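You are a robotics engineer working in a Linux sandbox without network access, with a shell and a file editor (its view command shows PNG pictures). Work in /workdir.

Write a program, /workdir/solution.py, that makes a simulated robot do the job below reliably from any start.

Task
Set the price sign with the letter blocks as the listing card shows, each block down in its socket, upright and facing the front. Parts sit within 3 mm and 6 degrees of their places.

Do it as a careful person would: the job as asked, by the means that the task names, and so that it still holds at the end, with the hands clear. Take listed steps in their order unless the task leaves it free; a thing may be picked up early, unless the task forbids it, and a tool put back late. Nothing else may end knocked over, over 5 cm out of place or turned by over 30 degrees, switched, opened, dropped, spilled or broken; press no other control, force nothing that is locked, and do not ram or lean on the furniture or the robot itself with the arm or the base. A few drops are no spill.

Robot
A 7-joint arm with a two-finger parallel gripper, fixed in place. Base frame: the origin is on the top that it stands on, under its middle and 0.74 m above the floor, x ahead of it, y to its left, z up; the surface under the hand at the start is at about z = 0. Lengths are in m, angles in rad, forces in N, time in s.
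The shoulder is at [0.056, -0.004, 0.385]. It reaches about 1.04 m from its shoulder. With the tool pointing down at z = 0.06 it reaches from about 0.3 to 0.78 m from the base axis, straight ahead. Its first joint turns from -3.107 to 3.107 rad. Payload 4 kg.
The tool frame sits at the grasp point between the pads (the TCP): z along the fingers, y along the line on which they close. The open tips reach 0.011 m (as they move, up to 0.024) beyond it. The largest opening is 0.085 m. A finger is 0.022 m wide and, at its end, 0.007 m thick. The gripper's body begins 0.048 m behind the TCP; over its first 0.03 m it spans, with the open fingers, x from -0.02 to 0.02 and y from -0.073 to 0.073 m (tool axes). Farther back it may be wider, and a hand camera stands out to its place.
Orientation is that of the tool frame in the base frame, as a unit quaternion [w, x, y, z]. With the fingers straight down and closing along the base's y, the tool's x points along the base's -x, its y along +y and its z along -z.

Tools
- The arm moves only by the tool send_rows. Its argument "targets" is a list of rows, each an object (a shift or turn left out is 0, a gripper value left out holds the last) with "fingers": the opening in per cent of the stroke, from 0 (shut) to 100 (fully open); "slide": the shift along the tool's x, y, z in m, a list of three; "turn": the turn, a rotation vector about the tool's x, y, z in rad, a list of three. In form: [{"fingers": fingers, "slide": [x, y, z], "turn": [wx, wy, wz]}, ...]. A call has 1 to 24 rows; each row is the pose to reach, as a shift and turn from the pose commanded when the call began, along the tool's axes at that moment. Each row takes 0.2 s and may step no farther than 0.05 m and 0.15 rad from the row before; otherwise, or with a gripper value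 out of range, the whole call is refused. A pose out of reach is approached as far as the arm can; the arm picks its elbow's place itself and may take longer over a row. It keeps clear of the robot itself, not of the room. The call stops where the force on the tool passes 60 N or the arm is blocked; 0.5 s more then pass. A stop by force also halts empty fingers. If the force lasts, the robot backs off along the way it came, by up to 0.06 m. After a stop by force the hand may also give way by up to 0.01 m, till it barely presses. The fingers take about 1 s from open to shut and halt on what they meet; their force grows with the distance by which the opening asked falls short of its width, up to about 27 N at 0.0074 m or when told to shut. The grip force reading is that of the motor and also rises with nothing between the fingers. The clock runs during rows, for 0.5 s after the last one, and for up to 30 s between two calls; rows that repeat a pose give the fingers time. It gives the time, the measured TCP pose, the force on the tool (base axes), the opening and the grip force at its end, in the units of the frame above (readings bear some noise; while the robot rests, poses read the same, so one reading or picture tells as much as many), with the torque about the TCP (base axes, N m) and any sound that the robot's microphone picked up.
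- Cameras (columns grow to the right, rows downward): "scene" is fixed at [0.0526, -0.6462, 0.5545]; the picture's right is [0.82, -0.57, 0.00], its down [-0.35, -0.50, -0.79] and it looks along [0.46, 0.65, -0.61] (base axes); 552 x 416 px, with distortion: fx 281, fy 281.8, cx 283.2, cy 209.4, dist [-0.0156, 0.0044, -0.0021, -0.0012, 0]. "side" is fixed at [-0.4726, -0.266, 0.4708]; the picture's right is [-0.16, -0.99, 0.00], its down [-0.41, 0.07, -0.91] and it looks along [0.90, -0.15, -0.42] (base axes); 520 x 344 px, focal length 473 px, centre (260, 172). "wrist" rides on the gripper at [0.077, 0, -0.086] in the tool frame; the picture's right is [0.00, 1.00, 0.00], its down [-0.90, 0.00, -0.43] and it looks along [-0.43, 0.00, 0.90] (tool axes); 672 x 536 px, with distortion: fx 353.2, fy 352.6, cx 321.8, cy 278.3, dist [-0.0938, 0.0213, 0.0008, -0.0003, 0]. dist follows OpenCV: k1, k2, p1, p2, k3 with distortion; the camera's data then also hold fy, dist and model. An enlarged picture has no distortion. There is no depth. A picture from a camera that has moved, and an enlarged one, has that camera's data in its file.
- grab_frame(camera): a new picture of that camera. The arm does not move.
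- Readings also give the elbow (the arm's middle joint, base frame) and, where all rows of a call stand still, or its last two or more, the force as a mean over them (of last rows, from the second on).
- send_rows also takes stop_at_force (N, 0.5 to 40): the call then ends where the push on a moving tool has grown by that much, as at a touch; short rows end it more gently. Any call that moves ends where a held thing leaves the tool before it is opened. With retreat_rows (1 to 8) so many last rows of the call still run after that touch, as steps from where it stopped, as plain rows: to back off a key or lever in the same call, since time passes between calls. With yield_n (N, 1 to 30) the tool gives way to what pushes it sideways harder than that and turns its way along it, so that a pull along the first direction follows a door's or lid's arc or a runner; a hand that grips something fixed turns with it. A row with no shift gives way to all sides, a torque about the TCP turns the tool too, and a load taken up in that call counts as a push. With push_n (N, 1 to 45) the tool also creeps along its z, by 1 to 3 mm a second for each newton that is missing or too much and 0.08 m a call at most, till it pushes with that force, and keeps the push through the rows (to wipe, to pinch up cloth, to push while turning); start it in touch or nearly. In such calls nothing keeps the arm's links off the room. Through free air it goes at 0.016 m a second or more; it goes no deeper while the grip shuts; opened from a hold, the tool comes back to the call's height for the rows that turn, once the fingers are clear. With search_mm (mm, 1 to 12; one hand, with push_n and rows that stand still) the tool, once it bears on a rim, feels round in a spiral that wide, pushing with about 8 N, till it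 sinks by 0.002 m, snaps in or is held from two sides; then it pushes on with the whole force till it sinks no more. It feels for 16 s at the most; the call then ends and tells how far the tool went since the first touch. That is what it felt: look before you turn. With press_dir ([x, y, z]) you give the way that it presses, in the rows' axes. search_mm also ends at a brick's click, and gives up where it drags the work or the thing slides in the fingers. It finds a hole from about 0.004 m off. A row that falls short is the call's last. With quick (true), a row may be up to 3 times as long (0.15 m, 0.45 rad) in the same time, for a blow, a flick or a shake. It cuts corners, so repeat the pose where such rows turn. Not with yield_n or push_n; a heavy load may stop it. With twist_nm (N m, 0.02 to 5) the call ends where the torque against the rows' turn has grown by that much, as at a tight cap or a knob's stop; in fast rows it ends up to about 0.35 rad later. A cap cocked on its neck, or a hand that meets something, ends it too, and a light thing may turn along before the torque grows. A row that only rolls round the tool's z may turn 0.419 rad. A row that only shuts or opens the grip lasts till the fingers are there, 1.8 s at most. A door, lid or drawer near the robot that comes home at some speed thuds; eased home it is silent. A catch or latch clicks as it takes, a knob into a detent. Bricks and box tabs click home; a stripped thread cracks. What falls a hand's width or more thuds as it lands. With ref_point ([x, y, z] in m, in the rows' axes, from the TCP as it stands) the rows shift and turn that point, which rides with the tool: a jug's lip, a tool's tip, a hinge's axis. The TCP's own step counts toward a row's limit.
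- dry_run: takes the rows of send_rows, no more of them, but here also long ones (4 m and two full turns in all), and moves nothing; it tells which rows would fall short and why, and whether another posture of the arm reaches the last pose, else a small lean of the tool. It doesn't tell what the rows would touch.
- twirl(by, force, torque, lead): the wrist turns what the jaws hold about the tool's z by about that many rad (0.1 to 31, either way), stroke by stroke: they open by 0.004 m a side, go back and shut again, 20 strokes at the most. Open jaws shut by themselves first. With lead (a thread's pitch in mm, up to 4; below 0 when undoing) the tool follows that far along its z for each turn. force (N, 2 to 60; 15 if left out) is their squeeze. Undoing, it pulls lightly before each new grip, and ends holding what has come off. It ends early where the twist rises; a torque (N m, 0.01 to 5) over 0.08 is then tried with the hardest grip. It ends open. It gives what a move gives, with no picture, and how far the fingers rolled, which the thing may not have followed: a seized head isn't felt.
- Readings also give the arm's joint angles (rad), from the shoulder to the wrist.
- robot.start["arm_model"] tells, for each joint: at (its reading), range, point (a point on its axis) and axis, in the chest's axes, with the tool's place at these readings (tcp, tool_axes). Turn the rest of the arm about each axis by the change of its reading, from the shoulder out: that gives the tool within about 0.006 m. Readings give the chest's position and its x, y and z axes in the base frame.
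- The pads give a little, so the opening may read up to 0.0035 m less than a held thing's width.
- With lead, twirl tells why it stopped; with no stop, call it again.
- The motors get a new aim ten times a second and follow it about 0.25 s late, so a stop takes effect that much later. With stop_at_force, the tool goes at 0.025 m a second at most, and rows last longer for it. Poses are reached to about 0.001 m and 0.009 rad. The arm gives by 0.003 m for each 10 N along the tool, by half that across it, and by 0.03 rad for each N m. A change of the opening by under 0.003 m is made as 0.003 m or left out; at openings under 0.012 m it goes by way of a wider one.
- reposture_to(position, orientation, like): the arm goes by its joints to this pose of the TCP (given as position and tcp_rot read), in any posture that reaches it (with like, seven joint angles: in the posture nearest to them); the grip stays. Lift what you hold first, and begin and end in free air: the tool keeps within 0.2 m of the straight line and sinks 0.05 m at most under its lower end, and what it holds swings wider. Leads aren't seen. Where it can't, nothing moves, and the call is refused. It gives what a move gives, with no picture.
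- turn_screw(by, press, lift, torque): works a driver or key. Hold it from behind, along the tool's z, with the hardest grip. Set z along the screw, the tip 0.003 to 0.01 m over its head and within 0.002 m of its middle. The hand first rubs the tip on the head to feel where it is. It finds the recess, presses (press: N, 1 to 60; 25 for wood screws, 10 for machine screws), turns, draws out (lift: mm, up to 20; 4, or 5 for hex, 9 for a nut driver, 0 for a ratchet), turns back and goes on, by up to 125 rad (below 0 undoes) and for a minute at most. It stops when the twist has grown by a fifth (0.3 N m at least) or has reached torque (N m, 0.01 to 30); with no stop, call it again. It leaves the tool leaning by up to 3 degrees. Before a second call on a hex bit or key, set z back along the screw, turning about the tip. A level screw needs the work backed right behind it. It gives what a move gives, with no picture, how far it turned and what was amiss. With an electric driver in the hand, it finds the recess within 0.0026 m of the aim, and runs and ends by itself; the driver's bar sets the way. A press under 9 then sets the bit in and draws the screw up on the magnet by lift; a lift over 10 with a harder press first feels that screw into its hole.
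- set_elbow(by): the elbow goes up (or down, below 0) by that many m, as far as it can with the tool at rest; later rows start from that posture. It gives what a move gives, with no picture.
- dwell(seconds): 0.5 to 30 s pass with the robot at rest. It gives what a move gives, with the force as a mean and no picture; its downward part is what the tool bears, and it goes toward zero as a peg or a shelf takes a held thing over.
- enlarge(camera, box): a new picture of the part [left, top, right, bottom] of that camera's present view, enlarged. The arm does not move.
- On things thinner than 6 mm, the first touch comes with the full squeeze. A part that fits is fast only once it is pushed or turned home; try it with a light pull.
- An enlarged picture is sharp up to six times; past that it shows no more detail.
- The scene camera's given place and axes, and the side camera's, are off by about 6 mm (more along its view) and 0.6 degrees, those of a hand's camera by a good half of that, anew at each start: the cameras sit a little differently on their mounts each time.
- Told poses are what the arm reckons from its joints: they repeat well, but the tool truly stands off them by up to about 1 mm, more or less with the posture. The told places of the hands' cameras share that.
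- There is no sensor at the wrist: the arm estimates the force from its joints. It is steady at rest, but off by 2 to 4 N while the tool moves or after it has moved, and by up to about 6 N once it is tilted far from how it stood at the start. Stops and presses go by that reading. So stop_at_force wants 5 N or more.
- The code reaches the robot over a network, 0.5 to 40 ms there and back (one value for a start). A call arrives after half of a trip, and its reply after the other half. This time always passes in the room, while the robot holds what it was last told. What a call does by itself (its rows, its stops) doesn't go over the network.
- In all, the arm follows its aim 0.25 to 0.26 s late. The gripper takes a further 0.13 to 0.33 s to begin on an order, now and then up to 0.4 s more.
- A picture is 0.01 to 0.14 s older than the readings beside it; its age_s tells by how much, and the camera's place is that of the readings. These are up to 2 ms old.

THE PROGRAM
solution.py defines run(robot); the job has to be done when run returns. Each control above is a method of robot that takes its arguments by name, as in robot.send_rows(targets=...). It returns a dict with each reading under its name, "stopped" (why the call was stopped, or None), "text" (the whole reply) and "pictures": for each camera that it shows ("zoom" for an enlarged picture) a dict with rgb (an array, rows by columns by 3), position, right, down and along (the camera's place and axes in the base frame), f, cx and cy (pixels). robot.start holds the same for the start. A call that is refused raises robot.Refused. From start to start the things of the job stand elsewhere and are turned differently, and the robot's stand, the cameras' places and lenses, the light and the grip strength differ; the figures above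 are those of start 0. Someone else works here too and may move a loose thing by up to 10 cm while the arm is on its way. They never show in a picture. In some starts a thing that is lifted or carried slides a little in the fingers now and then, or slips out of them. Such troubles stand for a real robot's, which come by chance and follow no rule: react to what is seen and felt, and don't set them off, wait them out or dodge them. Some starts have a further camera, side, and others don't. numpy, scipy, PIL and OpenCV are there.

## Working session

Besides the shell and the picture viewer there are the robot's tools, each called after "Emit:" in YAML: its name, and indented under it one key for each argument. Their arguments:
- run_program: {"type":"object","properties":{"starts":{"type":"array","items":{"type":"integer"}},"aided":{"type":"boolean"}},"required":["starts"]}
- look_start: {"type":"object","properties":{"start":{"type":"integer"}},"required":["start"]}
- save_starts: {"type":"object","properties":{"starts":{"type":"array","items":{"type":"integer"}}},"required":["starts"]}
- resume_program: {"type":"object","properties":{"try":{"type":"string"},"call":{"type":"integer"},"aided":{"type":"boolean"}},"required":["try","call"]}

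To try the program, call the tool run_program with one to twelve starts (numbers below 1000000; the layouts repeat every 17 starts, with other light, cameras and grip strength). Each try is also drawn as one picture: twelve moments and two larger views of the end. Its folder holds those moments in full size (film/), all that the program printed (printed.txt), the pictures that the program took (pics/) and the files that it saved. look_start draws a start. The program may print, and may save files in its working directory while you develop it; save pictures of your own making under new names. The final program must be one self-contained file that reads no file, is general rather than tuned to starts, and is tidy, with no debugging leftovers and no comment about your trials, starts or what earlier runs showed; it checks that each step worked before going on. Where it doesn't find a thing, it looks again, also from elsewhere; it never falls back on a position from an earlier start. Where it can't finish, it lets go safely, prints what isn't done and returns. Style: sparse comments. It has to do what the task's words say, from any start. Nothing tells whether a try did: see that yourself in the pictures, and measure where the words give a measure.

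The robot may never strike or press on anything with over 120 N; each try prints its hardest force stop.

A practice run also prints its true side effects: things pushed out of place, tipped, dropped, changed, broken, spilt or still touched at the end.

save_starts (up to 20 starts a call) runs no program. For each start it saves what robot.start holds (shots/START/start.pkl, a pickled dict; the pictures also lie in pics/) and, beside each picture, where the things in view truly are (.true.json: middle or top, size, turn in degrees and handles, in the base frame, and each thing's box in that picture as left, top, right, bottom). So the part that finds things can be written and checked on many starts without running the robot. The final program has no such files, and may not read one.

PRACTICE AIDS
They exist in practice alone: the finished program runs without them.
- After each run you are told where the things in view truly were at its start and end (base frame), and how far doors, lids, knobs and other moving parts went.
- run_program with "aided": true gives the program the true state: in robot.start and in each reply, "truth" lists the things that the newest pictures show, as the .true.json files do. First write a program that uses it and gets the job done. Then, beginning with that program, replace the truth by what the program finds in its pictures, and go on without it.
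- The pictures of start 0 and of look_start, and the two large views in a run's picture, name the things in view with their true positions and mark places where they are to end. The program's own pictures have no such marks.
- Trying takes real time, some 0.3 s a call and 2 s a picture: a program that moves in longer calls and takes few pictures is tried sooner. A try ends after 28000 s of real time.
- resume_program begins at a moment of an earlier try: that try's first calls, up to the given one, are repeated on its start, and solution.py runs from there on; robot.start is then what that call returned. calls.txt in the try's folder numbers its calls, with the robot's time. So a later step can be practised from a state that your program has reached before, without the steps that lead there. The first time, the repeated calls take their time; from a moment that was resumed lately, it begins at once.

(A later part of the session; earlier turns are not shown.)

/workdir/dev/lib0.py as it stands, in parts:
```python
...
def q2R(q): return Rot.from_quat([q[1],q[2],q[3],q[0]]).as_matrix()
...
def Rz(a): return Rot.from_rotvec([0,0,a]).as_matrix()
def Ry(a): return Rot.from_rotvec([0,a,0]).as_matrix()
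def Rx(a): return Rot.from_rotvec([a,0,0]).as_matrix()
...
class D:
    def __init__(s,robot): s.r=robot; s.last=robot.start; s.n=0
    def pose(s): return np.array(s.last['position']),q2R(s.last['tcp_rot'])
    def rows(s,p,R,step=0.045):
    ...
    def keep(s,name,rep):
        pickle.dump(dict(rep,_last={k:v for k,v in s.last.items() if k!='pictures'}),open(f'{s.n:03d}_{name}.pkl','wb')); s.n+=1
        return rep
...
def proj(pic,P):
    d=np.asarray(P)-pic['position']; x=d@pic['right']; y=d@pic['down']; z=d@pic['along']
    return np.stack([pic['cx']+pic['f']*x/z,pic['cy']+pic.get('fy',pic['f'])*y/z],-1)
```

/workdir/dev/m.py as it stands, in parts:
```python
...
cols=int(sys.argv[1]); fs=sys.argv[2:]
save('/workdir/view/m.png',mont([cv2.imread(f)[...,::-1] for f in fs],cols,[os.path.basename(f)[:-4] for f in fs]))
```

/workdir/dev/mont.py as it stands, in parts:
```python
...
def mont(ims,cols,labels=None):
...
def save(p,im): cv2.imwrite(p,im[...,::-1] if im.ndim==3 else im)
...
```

Emit:
run_program:
  starts: [1]

```text
start 1: the program ran to its end; ended at 65 s after 49 calls; force stops 0; side effects: none; picture: runs/005_start1/film.png
truly, at the start (base frame, m): price sign base middle [0.484, -0.001, 0.022], turned 12.0 degrees; letter j block middle [0.235, 0.011, 0.027], turned -2.0 degrees; letter a block middle [0.653, 0.023, 0.027], turned -2.0 degrees; letter c block middle [0.715, 0.085, 0.027], turned -90.0 degrees; letter k block middle [0.303, 0.066, 0.027], turned -5.0 degrees; letter e block middle [0.167, -0.044, 0.027], turned -96.0 degrees; letter t block middle [0.715, -0.039, 0.027], turned 0.0 degrees; letter x block middle [0.777, 0.023, 0.027], turned -1.0 degrees; letter s block middle [0.18, 0.079, 0.027],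 turned -8.0 degrees; dollar sign block middle [0.29, -0.057, 0.027], turned -97.0 degrees; digit one block middle [0.777, 0.085, 0.027], turned -91.0 degrees; digit eight block middle [0.653, -0.039, 0.027], turned -2.0 degrees; letter d block middle [0.653, 0.085, 0.027], turned 88.0 degrees; digit three block middle [0.715, 0.023, 0.027], turned 92.0 degrees; second block board middle [0.715, 0.023, 0.004], turned 0.0 degrees; letter l block middle [0.777, -0.039, 0.027], turned -4.0 degrees
truly, at the end (base frame, m): price sign base middle [0.484, -0.001, 0.022], turned 12.0 degrees; letter j block middle [0.235, 0.011, 0.027], turned -2.0 degrees; letter a block middle [0.653, 0.023, 0.027], turned -2.0 degrees; letter c block middle [0.715, 0.085, 0.027], turned -90.0 degrees; letter k block middle [0.303, 0.066, 0.027], turned -5.0 degrees; letter e block middle [0.167, -0.044, 0.027], turned -96.0 degrees; letter t block middle [0.715, -0.039, 0.027], turned 0.0 degrees; letter x block middle [0.777, 0.023, 0.027], turned -1.0 degrees; letter s block middle [0.18, 0.079, 0.027], turned -8.0 degrees; dollar sign block middle [0.29, -0.057, 0.027], turned -97.0 degrees; digit one block middle [0.777, 0.085, 0.027], turned -91.0 degrees; digit eight block middle [0.653, -0.039, 0.027], turned -2.0 degrees; digit five block middle [0.242, 0.073, 0.027], turned -9.0 degrees; letter r block middle [0.297, 0.004, 0.027], turned -98.0 degrees; digit two block middle [0.173, 0.018, 0.027], turned -5.0 degrees; first block board middle [0.235, 0.011, 0.004], turned -6.0 degrees
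3 -0.0033  0.002 ] None [0.007, 0.443, 0.014, 2.485, 0.094, -0.093, -0.087] [-0.1, 1.9, 1.0]
go [0.45 0.   0.2 ] err [ 0.3 -0.6  0. ] [ 0.0026 -0.0012 -0.0021] None [-0.272, 0.52, -0.367, 1.981, 0.281, 0.689, 0.429] [-1.2, -0.1, 1.0]
go [ 0.484 -0.056  0.176] err [-0.6 -0.4  0.1] [ 0.0018  0.0029 -0.0005] None [-0.634, 0.712, -0.649, 1.855, 0.457, 0.752, 1.332] [0.4, -0.2, 0.0]
go [0.45 0.   0.2 ] err [0.3 0.7 0. ] [-0.0031 -0.0032 -0.0021] None [-0.251, 0.515, -0.349, 1.986, 0.278, 0.681, 0.426] [0.1, -0.1, 1.1]
go [0.45 0.   0.2 ] err [ 0.5 -0.3 -0.4] [-0.0005  0.0044 -0.0023] None [0.031, 0.489, 0.047, 1.988, -0.035, 0.672, -0.663] [-1.1, -0.2, 0.0]
go [0.484 0.056 0.176] err [-0.1  0.3 -0.3] [-0.0033 -0.0013  0.0021] None [0.457, 0.62, 0.374, 1.885, -0.175, 0.693, -1.58] [-0.7, 0.9, 1.0]
go [0.45 0.   0.2 ] err [-0.3 -0.   0.5] [ 0.0019 -0.0007  0.0059] None [0.035, 0.482, 0.054, 1.995, -0.044, 0.667, -0.649] [0.8, 0.2, 0.2]
go [0.448 0.    0.146] err [-0.1 -0.2 -0.4] [ 0.0037  0.004  -0.0062] None [-0.11, 0.656, -0.148, 1.934, 0.14, 0.665, -0.133] [-1.0, -1.4, 1.7]
go [0.45 0.   0.2 ] err [-1.3 -0.   0.1] [-0.0029 -0.0096  0.0042] None [-0.269, 0.513, -0.368, 1.995, 0.295, 0.675, 0.417] [0.0, 0.8, 0.1]
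go [ 0.513 -0.033  0.162] err [ 0.8  0.1 -0.3] [0.0035 0.0028 0.0011] None [-0.548, 0.819, -0.756, 1.78, 0.724, 0.848, 1.745] [-0.3, 0.3, 1.4]
go [0.45 0.   0.2 ] err [-0.1  0.4  0.3] [ 0.0012  0.0026 -0.004 ] None [-0.274, 0.522, -0.374, 1.981, 0.288, 0.693, 0.417] [-0.5, -0.8, 2.0]
go [0.45 0.   0.2 ] err [ 0.2  0.2 -0.1] [-0.0038  0.0014 -0.0049] None [0.021, 0.485, 0.03, 1.991, -0.017, 0.667, -0.686] [-0.1, 0.8, 0.8]
go [0.513 0.033 0.162] err [-0.4  0.1  0.1] [-0.0043  0.0047  0.0034] None [0.368, 0.691, 0.445, 1.817, -0.419, 0.73, -1.991] [-0.7, -0.1, 0.4]
go [0.45 0.   0.2 ] err [ 0.3 -1.  -0.2] [ 0.0017 -0.007   0.0021] None [0.012, 0.482, 0.026, 2.0, -0.023, 0.653, -0.67] [0.8, 0.6, -1.0]
go [0.3  0.   0.25] err [-0.2  0.1  0.4] [ 0.0006 -0.0029  0.004 ] None [-0.164, 0.318, -0.201, 2.124, 0.063, 1.004, -0.075] [1.4, 0.1, 1.2]
go [ 0.25 -0.1   0.25] err [-0.9  0.2 -0.1] [ 0.0036 -0.0019 -0.0095] None [-0.527, 0.335, 0.058, 2.142, -0.08, 1.066, -0.072] [1.3, 0.1, -0.3]
go [0.3  0.   0.25] err [ 0.5  1.  -0.7] [-0.0034  0.0073  0.0046] None [-0.147, 0.326, -0.188, 2.119, 0.063, 1.009, -0.079] [-0.2, -1.6, 0.3]
go [0.25 0.1  0.25] err [-0.8  0.   0. ] [-0.0001 -0.0036  0.002 ] None [0.23, 0.37, -0.424, 2.131, 0.192, 1.08, -0.08] [-0.2, -2.3, 2.2]
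```

```bash
cd /workdir; cat > dev/handview.py <<'E'
import sys; sys.path.insert(0,'dev')
from lib0 import *; from mont import *
ims=[]
for k,ax in [(0,0),(1,1),(2,1),(3,1),(4,0)]:
    r=pickle.load(open(f'runs/005_start1/{k:03d}_zside.pkl','rb')); pic=r['pictures']['zoom']; L=r['_last']
    p=np.array(L['position']); R=q2R(L['tcp_rot'])
    s=0.0004
    a=np.arange(-0.12,0.12,s); z=np.arange(-0.2,0.04,s)
    A,Z=np.meshgrid(a,z)
    P=p+A[...,None]*R[:,ax]+Z[...,None]*R[:,2]
    uv=proj(pic,P).astype(np.float32)
    im=cv2.remap(pic['rgb'],uv[...,0],uv[...,1],cv2.INTER_CUBIC)
    im=(255*(im/255.)**0.6).astype(np.uint8)
    for t in np.arange(-0.12,0.121,0.02):
        x=int(round((t+0.12)/s)); im[::3,min(x,599)]=(255,0,0); cv2.putText(im,'%d'%round(t*1000),(x-10,590),0,0.4,(0,0,255),1)
    for t in np.arange(-0.2,0.041,0.02):
        y=int(round((t+0.2)/s)); im[min(y,599),::3]=(255,0,0); cv2.putText(im,'%d'%round(t*1000),(2,y),0,0.4,(0,0,255),1)
    ims.append(im); print(L['opening'])
save('view/m.png',mont(ims,3,['xz','yz45','yz28','yz100','xz']))
E
python3 dev/handview.py
```

```text
0.038
0.038
0.0241
0.0853
0.0853
```

View /workdir/view/m.png

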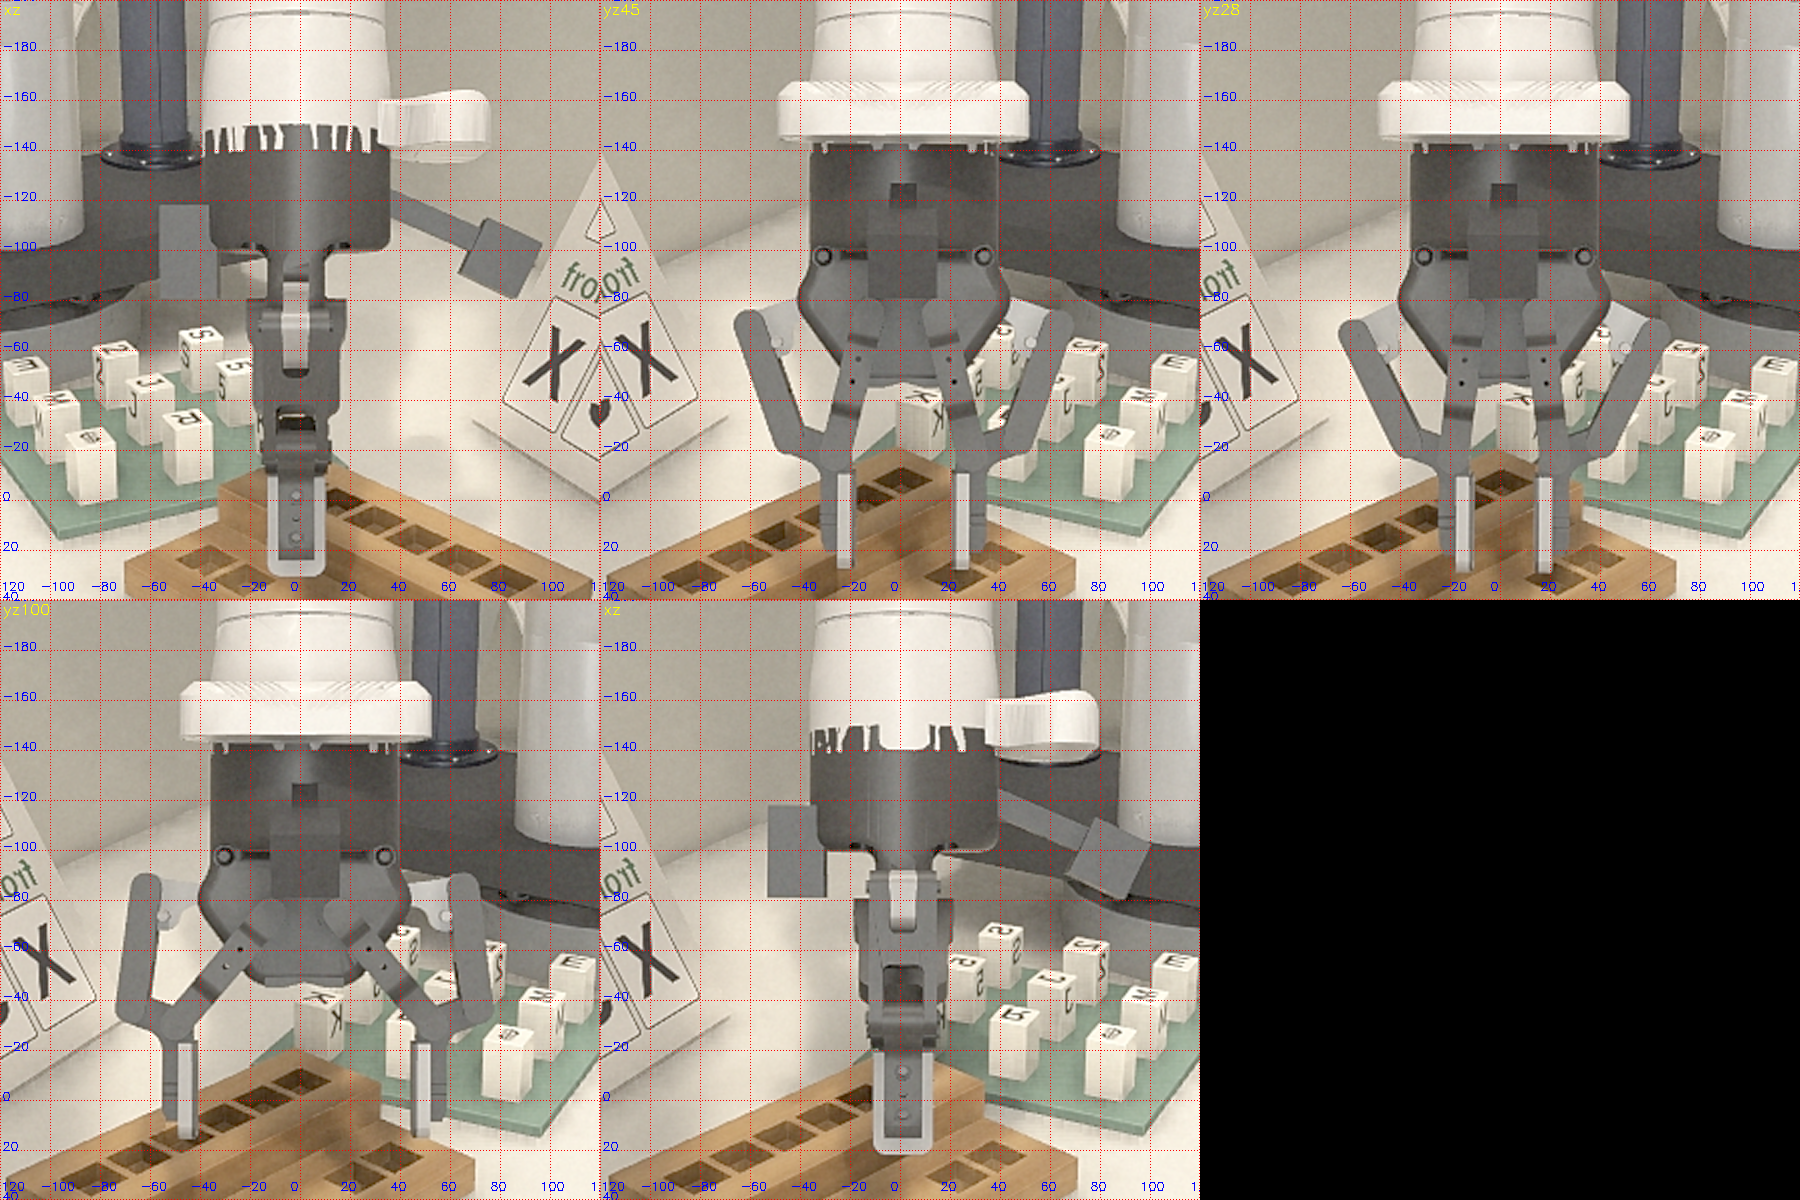

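```bash
cd /workdir; ls runs/005_start1/*.pkl | xargs -n1 basename | tr '\n' ' '; cat > dev/baseview.py <<'E'
import sys; sys.path.insert(0,'dev')
from lib0 import *; from mont import *
ims=[]
for k,z in [(8,0.044),(10,0.044),(8,0.024),(10,0.024)]:
    r=pickle.load(open(f'runs/005_start1/{k:03d}_zwrist.pkl','rb')); pic=r['pictures']['zoom']
    s=0.0003
    A,B=np.meshgrid(np.arange(-0.12,0.12,s),np.arange(0.08,-0.08,-s))
    R=Rz(np.radians(12))
    P=np.array([0.484,-0.001,z])+A[...,None]*R[:,0]+B[...,None]*R[:,1]
    uv=proj(pic,P).astype(np.float32)
    im=cv2.remap(pic['rgb'],uv[...,0],uv[...,1],cv2.INTER_CUBIC)
    for t in np.arange(-0.12,0.12,0.02):
        x=int(round((t+0.12)/s)); im[::4,x]=(255,0,0); cv2.putText(im,'%d'%round(t*1000),(x-10,525),0,0.4,(0,0,255),1)
    for t in np.arange(-0.06,0.08,0.02):
        y=int(round((0.08-t)/s)); im[y,::4]=(255,0,0); cv2.putText(im,'%d'%round(t*1000),(2,y),0,0.4,(0,0,255),1)
    ims.append(im)
save('view/m.png',mont(ims,2))
E
python3 dev/baseview.py
```

```text
000_zside.pkl 001_zside.pkl 002_zside.pkl 003_zside.pkl 004_zside.pkl 005_wrist.pkl 006_zwrist.pkl 007_wrist.pkl 008_zwrist.pkl 009_wrist.pkl 010_zwrist.pkl 011_wrist.pkl 012_zwrist.pkl 013_wrist.pkl 014_zwrist.pkl 015_wrist.pkl 016_zwrist.pkl 017_wrist.pkl 018_wrist.pkl 019_wrist.pkl 
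```

View /workdir/view/m.png

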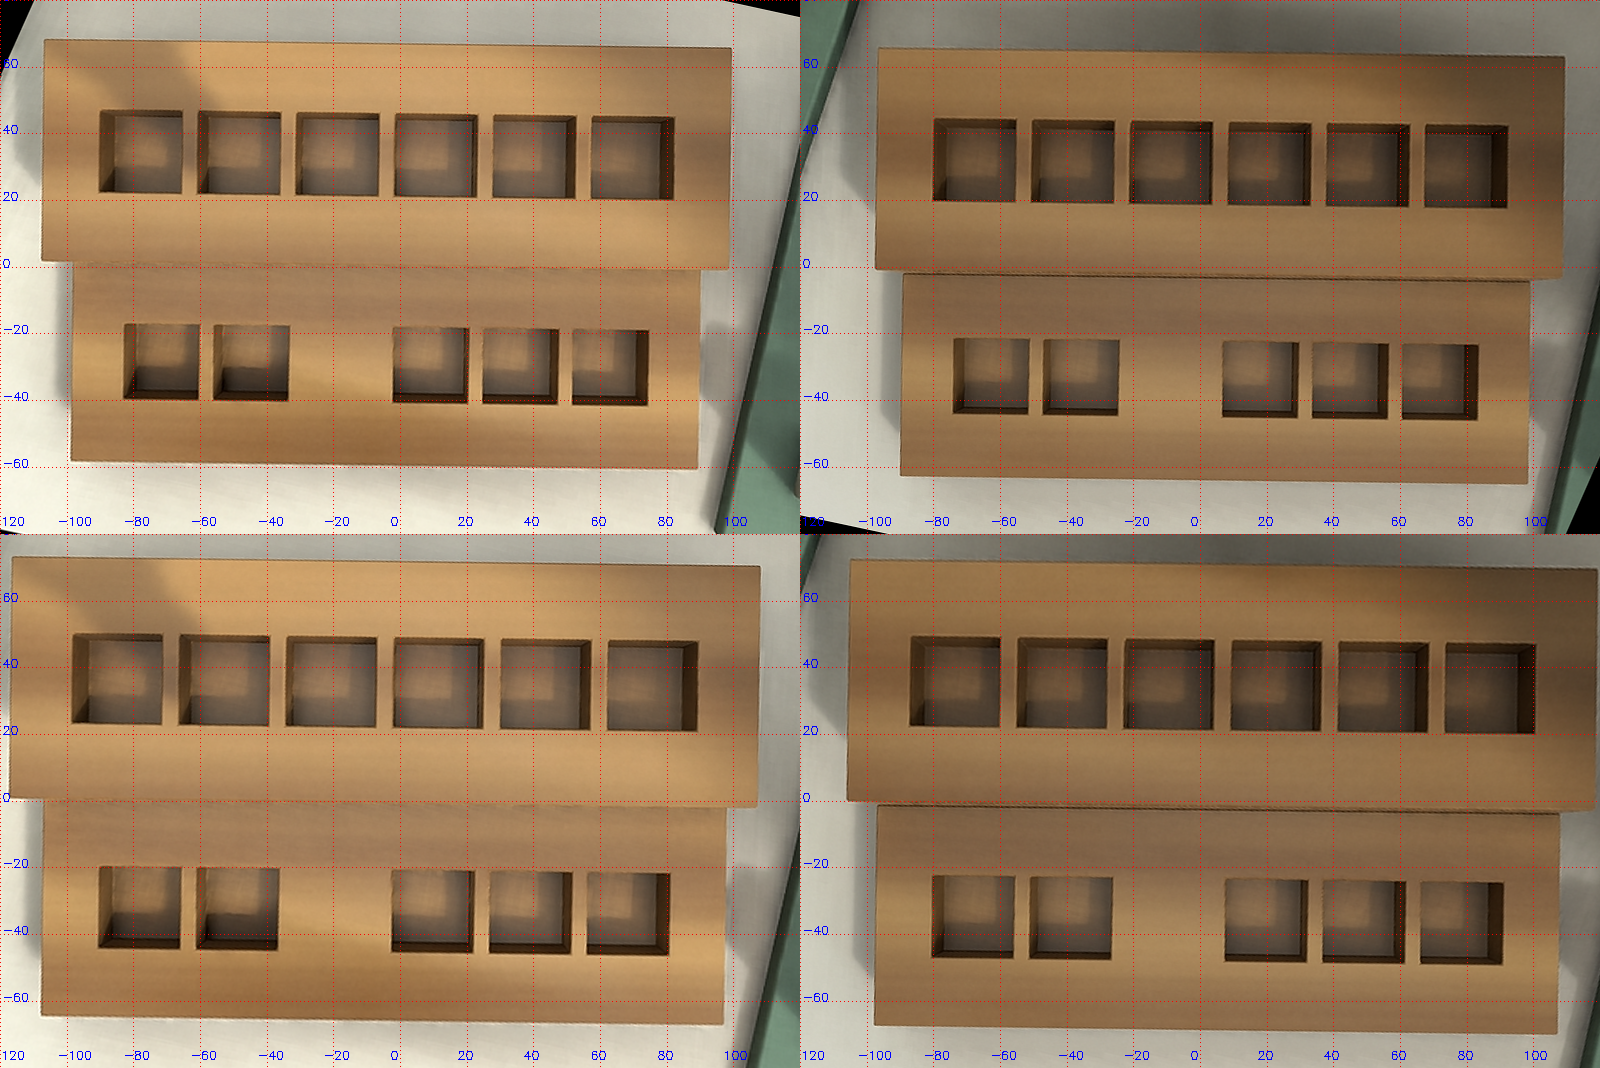

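```bash
cd /workdir; cat > dev/fit0.py <<'E'
import sys; sys.path.insert(0,'dev')
from lib0 import *; from mont import *
from scipy.optimize import least_squares
from scipy.ndimage import map_coordinates, gaussian_filter
def cam(pic,c):
    R=np.stack([pic['right'],pic['down'],pic['along']],1); p=pic['position']
    return p+R@c[:3], R@Rot.from_rotvec(c[3:6]).as_matrix()
def pj(pic,c,P):
    p,R=cam(pic,c); d=(P-p)@R; k=1+c[6]
    return np.stack([pic['cx']+k*pic['f']*d[:,0]/d[:,2],pic['cy']+k*pic['f']*d[:,1]/d[:,2]],-1)
def model(g):
    w,pitch,yb,yf,zb,zf,L,W=g
    segs=[]
    for y,z,cols in[(yb,zb,range(6)),(yf,zf,[0,1,3,4,5])]:
        for c in cols:
            x=(c-2.5)*pitch; h=w/2
            q=[(x-h,y-h,z),(x+h,y-h,z),(x+h,y+h,z),(x-h,y+h,z)]
            segs+=[(q[i],q[(i+1)%4],1) for i in range(4)]
    segs+=[((L,W,zb),(-L,W,zb),0),((-L,-W,zf),(L,-W,zf),0),((L,0,zb),(L,W,zb),0),((-L,W,zb),(-L,0,zb),0),((L,-W,zf),(L,0,zf),0),((-L,0,zf),(-L,-W,zf),0)]
    t=np.linspace(0.15,0.85,6)
    P=np.concatenate([np.outer(1-t,a)+np.outer(t,b) for a,b,_ in segs]); T=np.concatenate([np.tile(np.subtract(b,a)/np.linalg.norm(np.subtract(b,a)),(6,1)) for a,b,_ in segs])
    return P,T,np.repeat([k for _,_,k in segs],6)
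run=sys.argv[1]
pics=[pickle.load(open(f,'rb'))['pictures']['zoom'] for f in sorted(glob.glob(run+'/*zwrist.pkl'))]
L=[gaussian_filter(np.log(p['rgb'].astype(np.float32).mean(2)+8),0.8) for p in pics]
g0=np.array([0.025,0.03,0.034,-0.034,0.044,0.022,0.105,0.068])
x=np.r_[np.zeros(7),0.484,-0.001,np.radians(12),g0,0,0,0]
def world(x):
    P,T,k=model(x[10:18]); R=Rz(x[9])@Rx(x[19])@Ry(x[20]); return P@R.T+[x[7],x[8],x[18]],T@R.T,k
for it,(rng,free) in enumerate([(22,[0,1,7,8,9]),(12,list(range(6))+[7,8,9]),(6,list(range(6))+[7,8,9,10,15]),(3,list(range(6))+[7,8,9,10,12,13,15]),(3,list(range(6))+[7,8,9,10,12,13,15,18]),(3,list(range(7))+[7,8,9,10,12,13,15,18,19,20])]):
    P,T,k=world(x); obs=[]
    for p,l in zip(pics,L):
        u=pj(p,x,P); t=pj(p,x,P+T*1e-3)-u; t/=np.linalg.norm(t,axis=1)[:,None]; n=np.stack([-t[:,1],t[:,0]],1)
        s=np.arange(-rng,rng+.01,0.25); Q=u[:,None]+n[:,None]*s[None,:,None]
        pr=map_coordinates(l,[Q[...,1],Q[...,0]],order=1); gr=np.gradient(pr,axis=1)
        gr=np.where(k[:,None]==1,gr,np.abs(gr)); j=gr.argmax(1)
        ok=(u[:,0]>5)&(u[:,0]<666)&(u[:,1]>5)&(u[:,1]<530)&(k==1)&(gr.max(1)>0.01)
        obs.append((u+n*s[j][:,None],n,ok))
    def res(y,split=False):
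        z=x.copy(); z[free]=y; P,_,_=world(z)
        r=[((pj(p,z,P)-o)*n).sum(1)[ok] for p,(o,n,ok) in zip(pics,obs)]
        return r if split else np.concatenate(r)
    s=least_squares(res,x[free],loss='cauchy',f_scale=max(rng/6,0.7),x_scale=1e-3); x[free]=s.x
    print(it,'cam',np.round(x[:7]*1000,2),'base',np.round(x[7:9]*1000,2),round(np.degrees(x[9]),2),'g',np.round(x[10:]*1000,2),[round(float(np.median(np.abs(r))),2) for r in res(s.x,True)])
for p,(o,n,ok) in zip(pics,obs):
    def r1(y):
        z=x.copy(); z[[7,8,18,9]]+=y; P,_,_=world(z); return ((pj(p,z,P)-o)*n).sum(1)[ok]
    s=least_squares(r1,np.zeros(4),loss='cauchy',f_scale=0.5,x_scale=1e-3); print(np.round(s.x*1000,2),np.median(np.abs(s.fun)).round(2))
E
python3 dev/fit0.py runs/005_start1
```

```text
0 cam [5.14 0.21 0.   0.   0.   0.   0.  ] base [484.72  -2.11] 11.26 g [ 25.  30.  34. -34.  44.  22. 105.  68.   0.   0.   0.] [1.29, 1.39, 1.76, 1.9, 1.58, 1.73]
1 cam [ 5.09  1.73 -3.06  1.87  0.65 -0.03  0.  ] base [484.7   -1.99] 11.28 g [ 25.  30.  34. -34.  44.  22. 105.  68.   0.   0.   0.] [0.45, 0.45, 0.42, 0.52, 0.52, 0.42]
2 cam [ 5.12  1.93 -3.15  2.66  1.82 -4.11  0.  ] base [484.71  -1.99] 11.52 g [ 25.36  30.    34.   -34.    44.    21.83 105.    68.     0.     0.
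   0.  ] [0.37, 0.21, 0.29, 0.43, 0.23, 0.16]
3 cam [ 5.11  1.93 -3.14  2.71  2.05 -4.67  0.  ] base [483.9    1.95] 11.55 g [ 25.36  30.    29.97 -38.01  44.    21.87 105.    68.     0.     0.
   0.  ] [0.28, 0.23, 0.25, 0.52, 0.23, 0.23]
4 cam [ 5.14  0.92 -2.47 -0.36  0.34  0.47  0.  ] base [485.17  -4.22] 11.24 g [ 25.36  30.    36.29 -31.7   44.    22.06 105.    68.    -1.04   0.
   0.  ] [0.39, 0.18, 0.26, 0.34, 0.27, 0.18]
5 cam [ 5.11  0.88 -1.66 -0.89  0.44  0.56 -4.96] base [482.92   7.34] 11.23 g [ 25.36  30.    24.2  -43.63  44.    21.66 105.    68.    -0.75  -6.84
  -1.89] [0.37, 0.21, 0.22, 0.33, 0.24, 0.19]
[ 0.05 -0.17  0.32 -0.29] 0.2
[-0.07 -0.04 -0.09 -0.1 ] 0.16
[-0.01  0.12  0.05  0.06] 0.18
[ 0.09 -0.01 -0.13  0.46] 0.24
[-0.14 -0.05 -0.01  0.1 ] 0.14
[ 0.02  0.1  -0.03 -0.05] 0.13
```

```bash
cd /workdir; cat > dev/plate.py <<'E'
import sys; sys.path.insert(0,'dev')
from lib0 import *; from mont import *
def pjd(pic,P,c=np.zeros(6)):
    R=np.stack([pic['right'],pic['down'],pic['along']],1); p=pic['position']+R@c[:3]
    d=(P-p)@R; z=np.maximum(d[...,2],1e-3); x=d[...,0]/z; y=d[...,1]/z
    k=pic.get('dist',[0]*5); r2=np.minimum(x*x+y*y,3); s=1+k[0]*r2+k[1]*r2*r2
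    return np.stack([pic['cx']+pic['f']*x*s,pic['cy']+pic.get('fy',pic['f'])*y*s],-1).astype(np.float32)
ims=[]
c=np.array([.0051,.001,-.0025,0,0,0])
for f,key,z,cc in [('runs/004_start1/004_zscene.pkl','zoom',0.1,c*0),('runs/004_start1/007_zside.pkl','zoom',0.1,c*0),('runs/005_start1/018_wrist.pkl','wrist',0.1,c),('runs/005_start1/019_wrist.pkl','wrist',0.1,c),('runs/004_start1/007_zside.pkl','zoom',0.0,c*0),('shots/51/start.pkl','scene',0.1,c*0)]:
    pic=pickle.load(open(f,'rb'))['pictures'][key]
    s=0.001
    A,B=np.meshgrid(np.arange(-0.2,0.3,s),np.arange(0.25,-0.25,-s))
    uv=pjd(pic,np.stack([A,B,A*0+z],-1),cc)
    im=cv2.remap(pic['rgb'],uv[...,0],uv[...,1],cv2.INTER_CUBIC); im=(255*(im/255.)**0.6).astype(np.uint8)
    for t in np.arange(-0.2,0.3,0.05):
        x=int(round((t+0.2)/s)); im[::4,x]=(255,0,0); cv2.putText(im,'%d'%round(t*1000),(x-10,495),0,0.4,(0,0,255),1)
    for t in np.arange(-0.2,0.25,0.05):
        y=int(round((0.25-t)/s)); im[y,::4]=(255,0,0); cv2.putText(im,'%d'%round(t*1000),(2,y),0,0.4,(0,0,255),1)
    ims.append(im)
save('view/m.png',mont(ims,3))
E
python3 dev/plate.py
```

```text
(no output)
```

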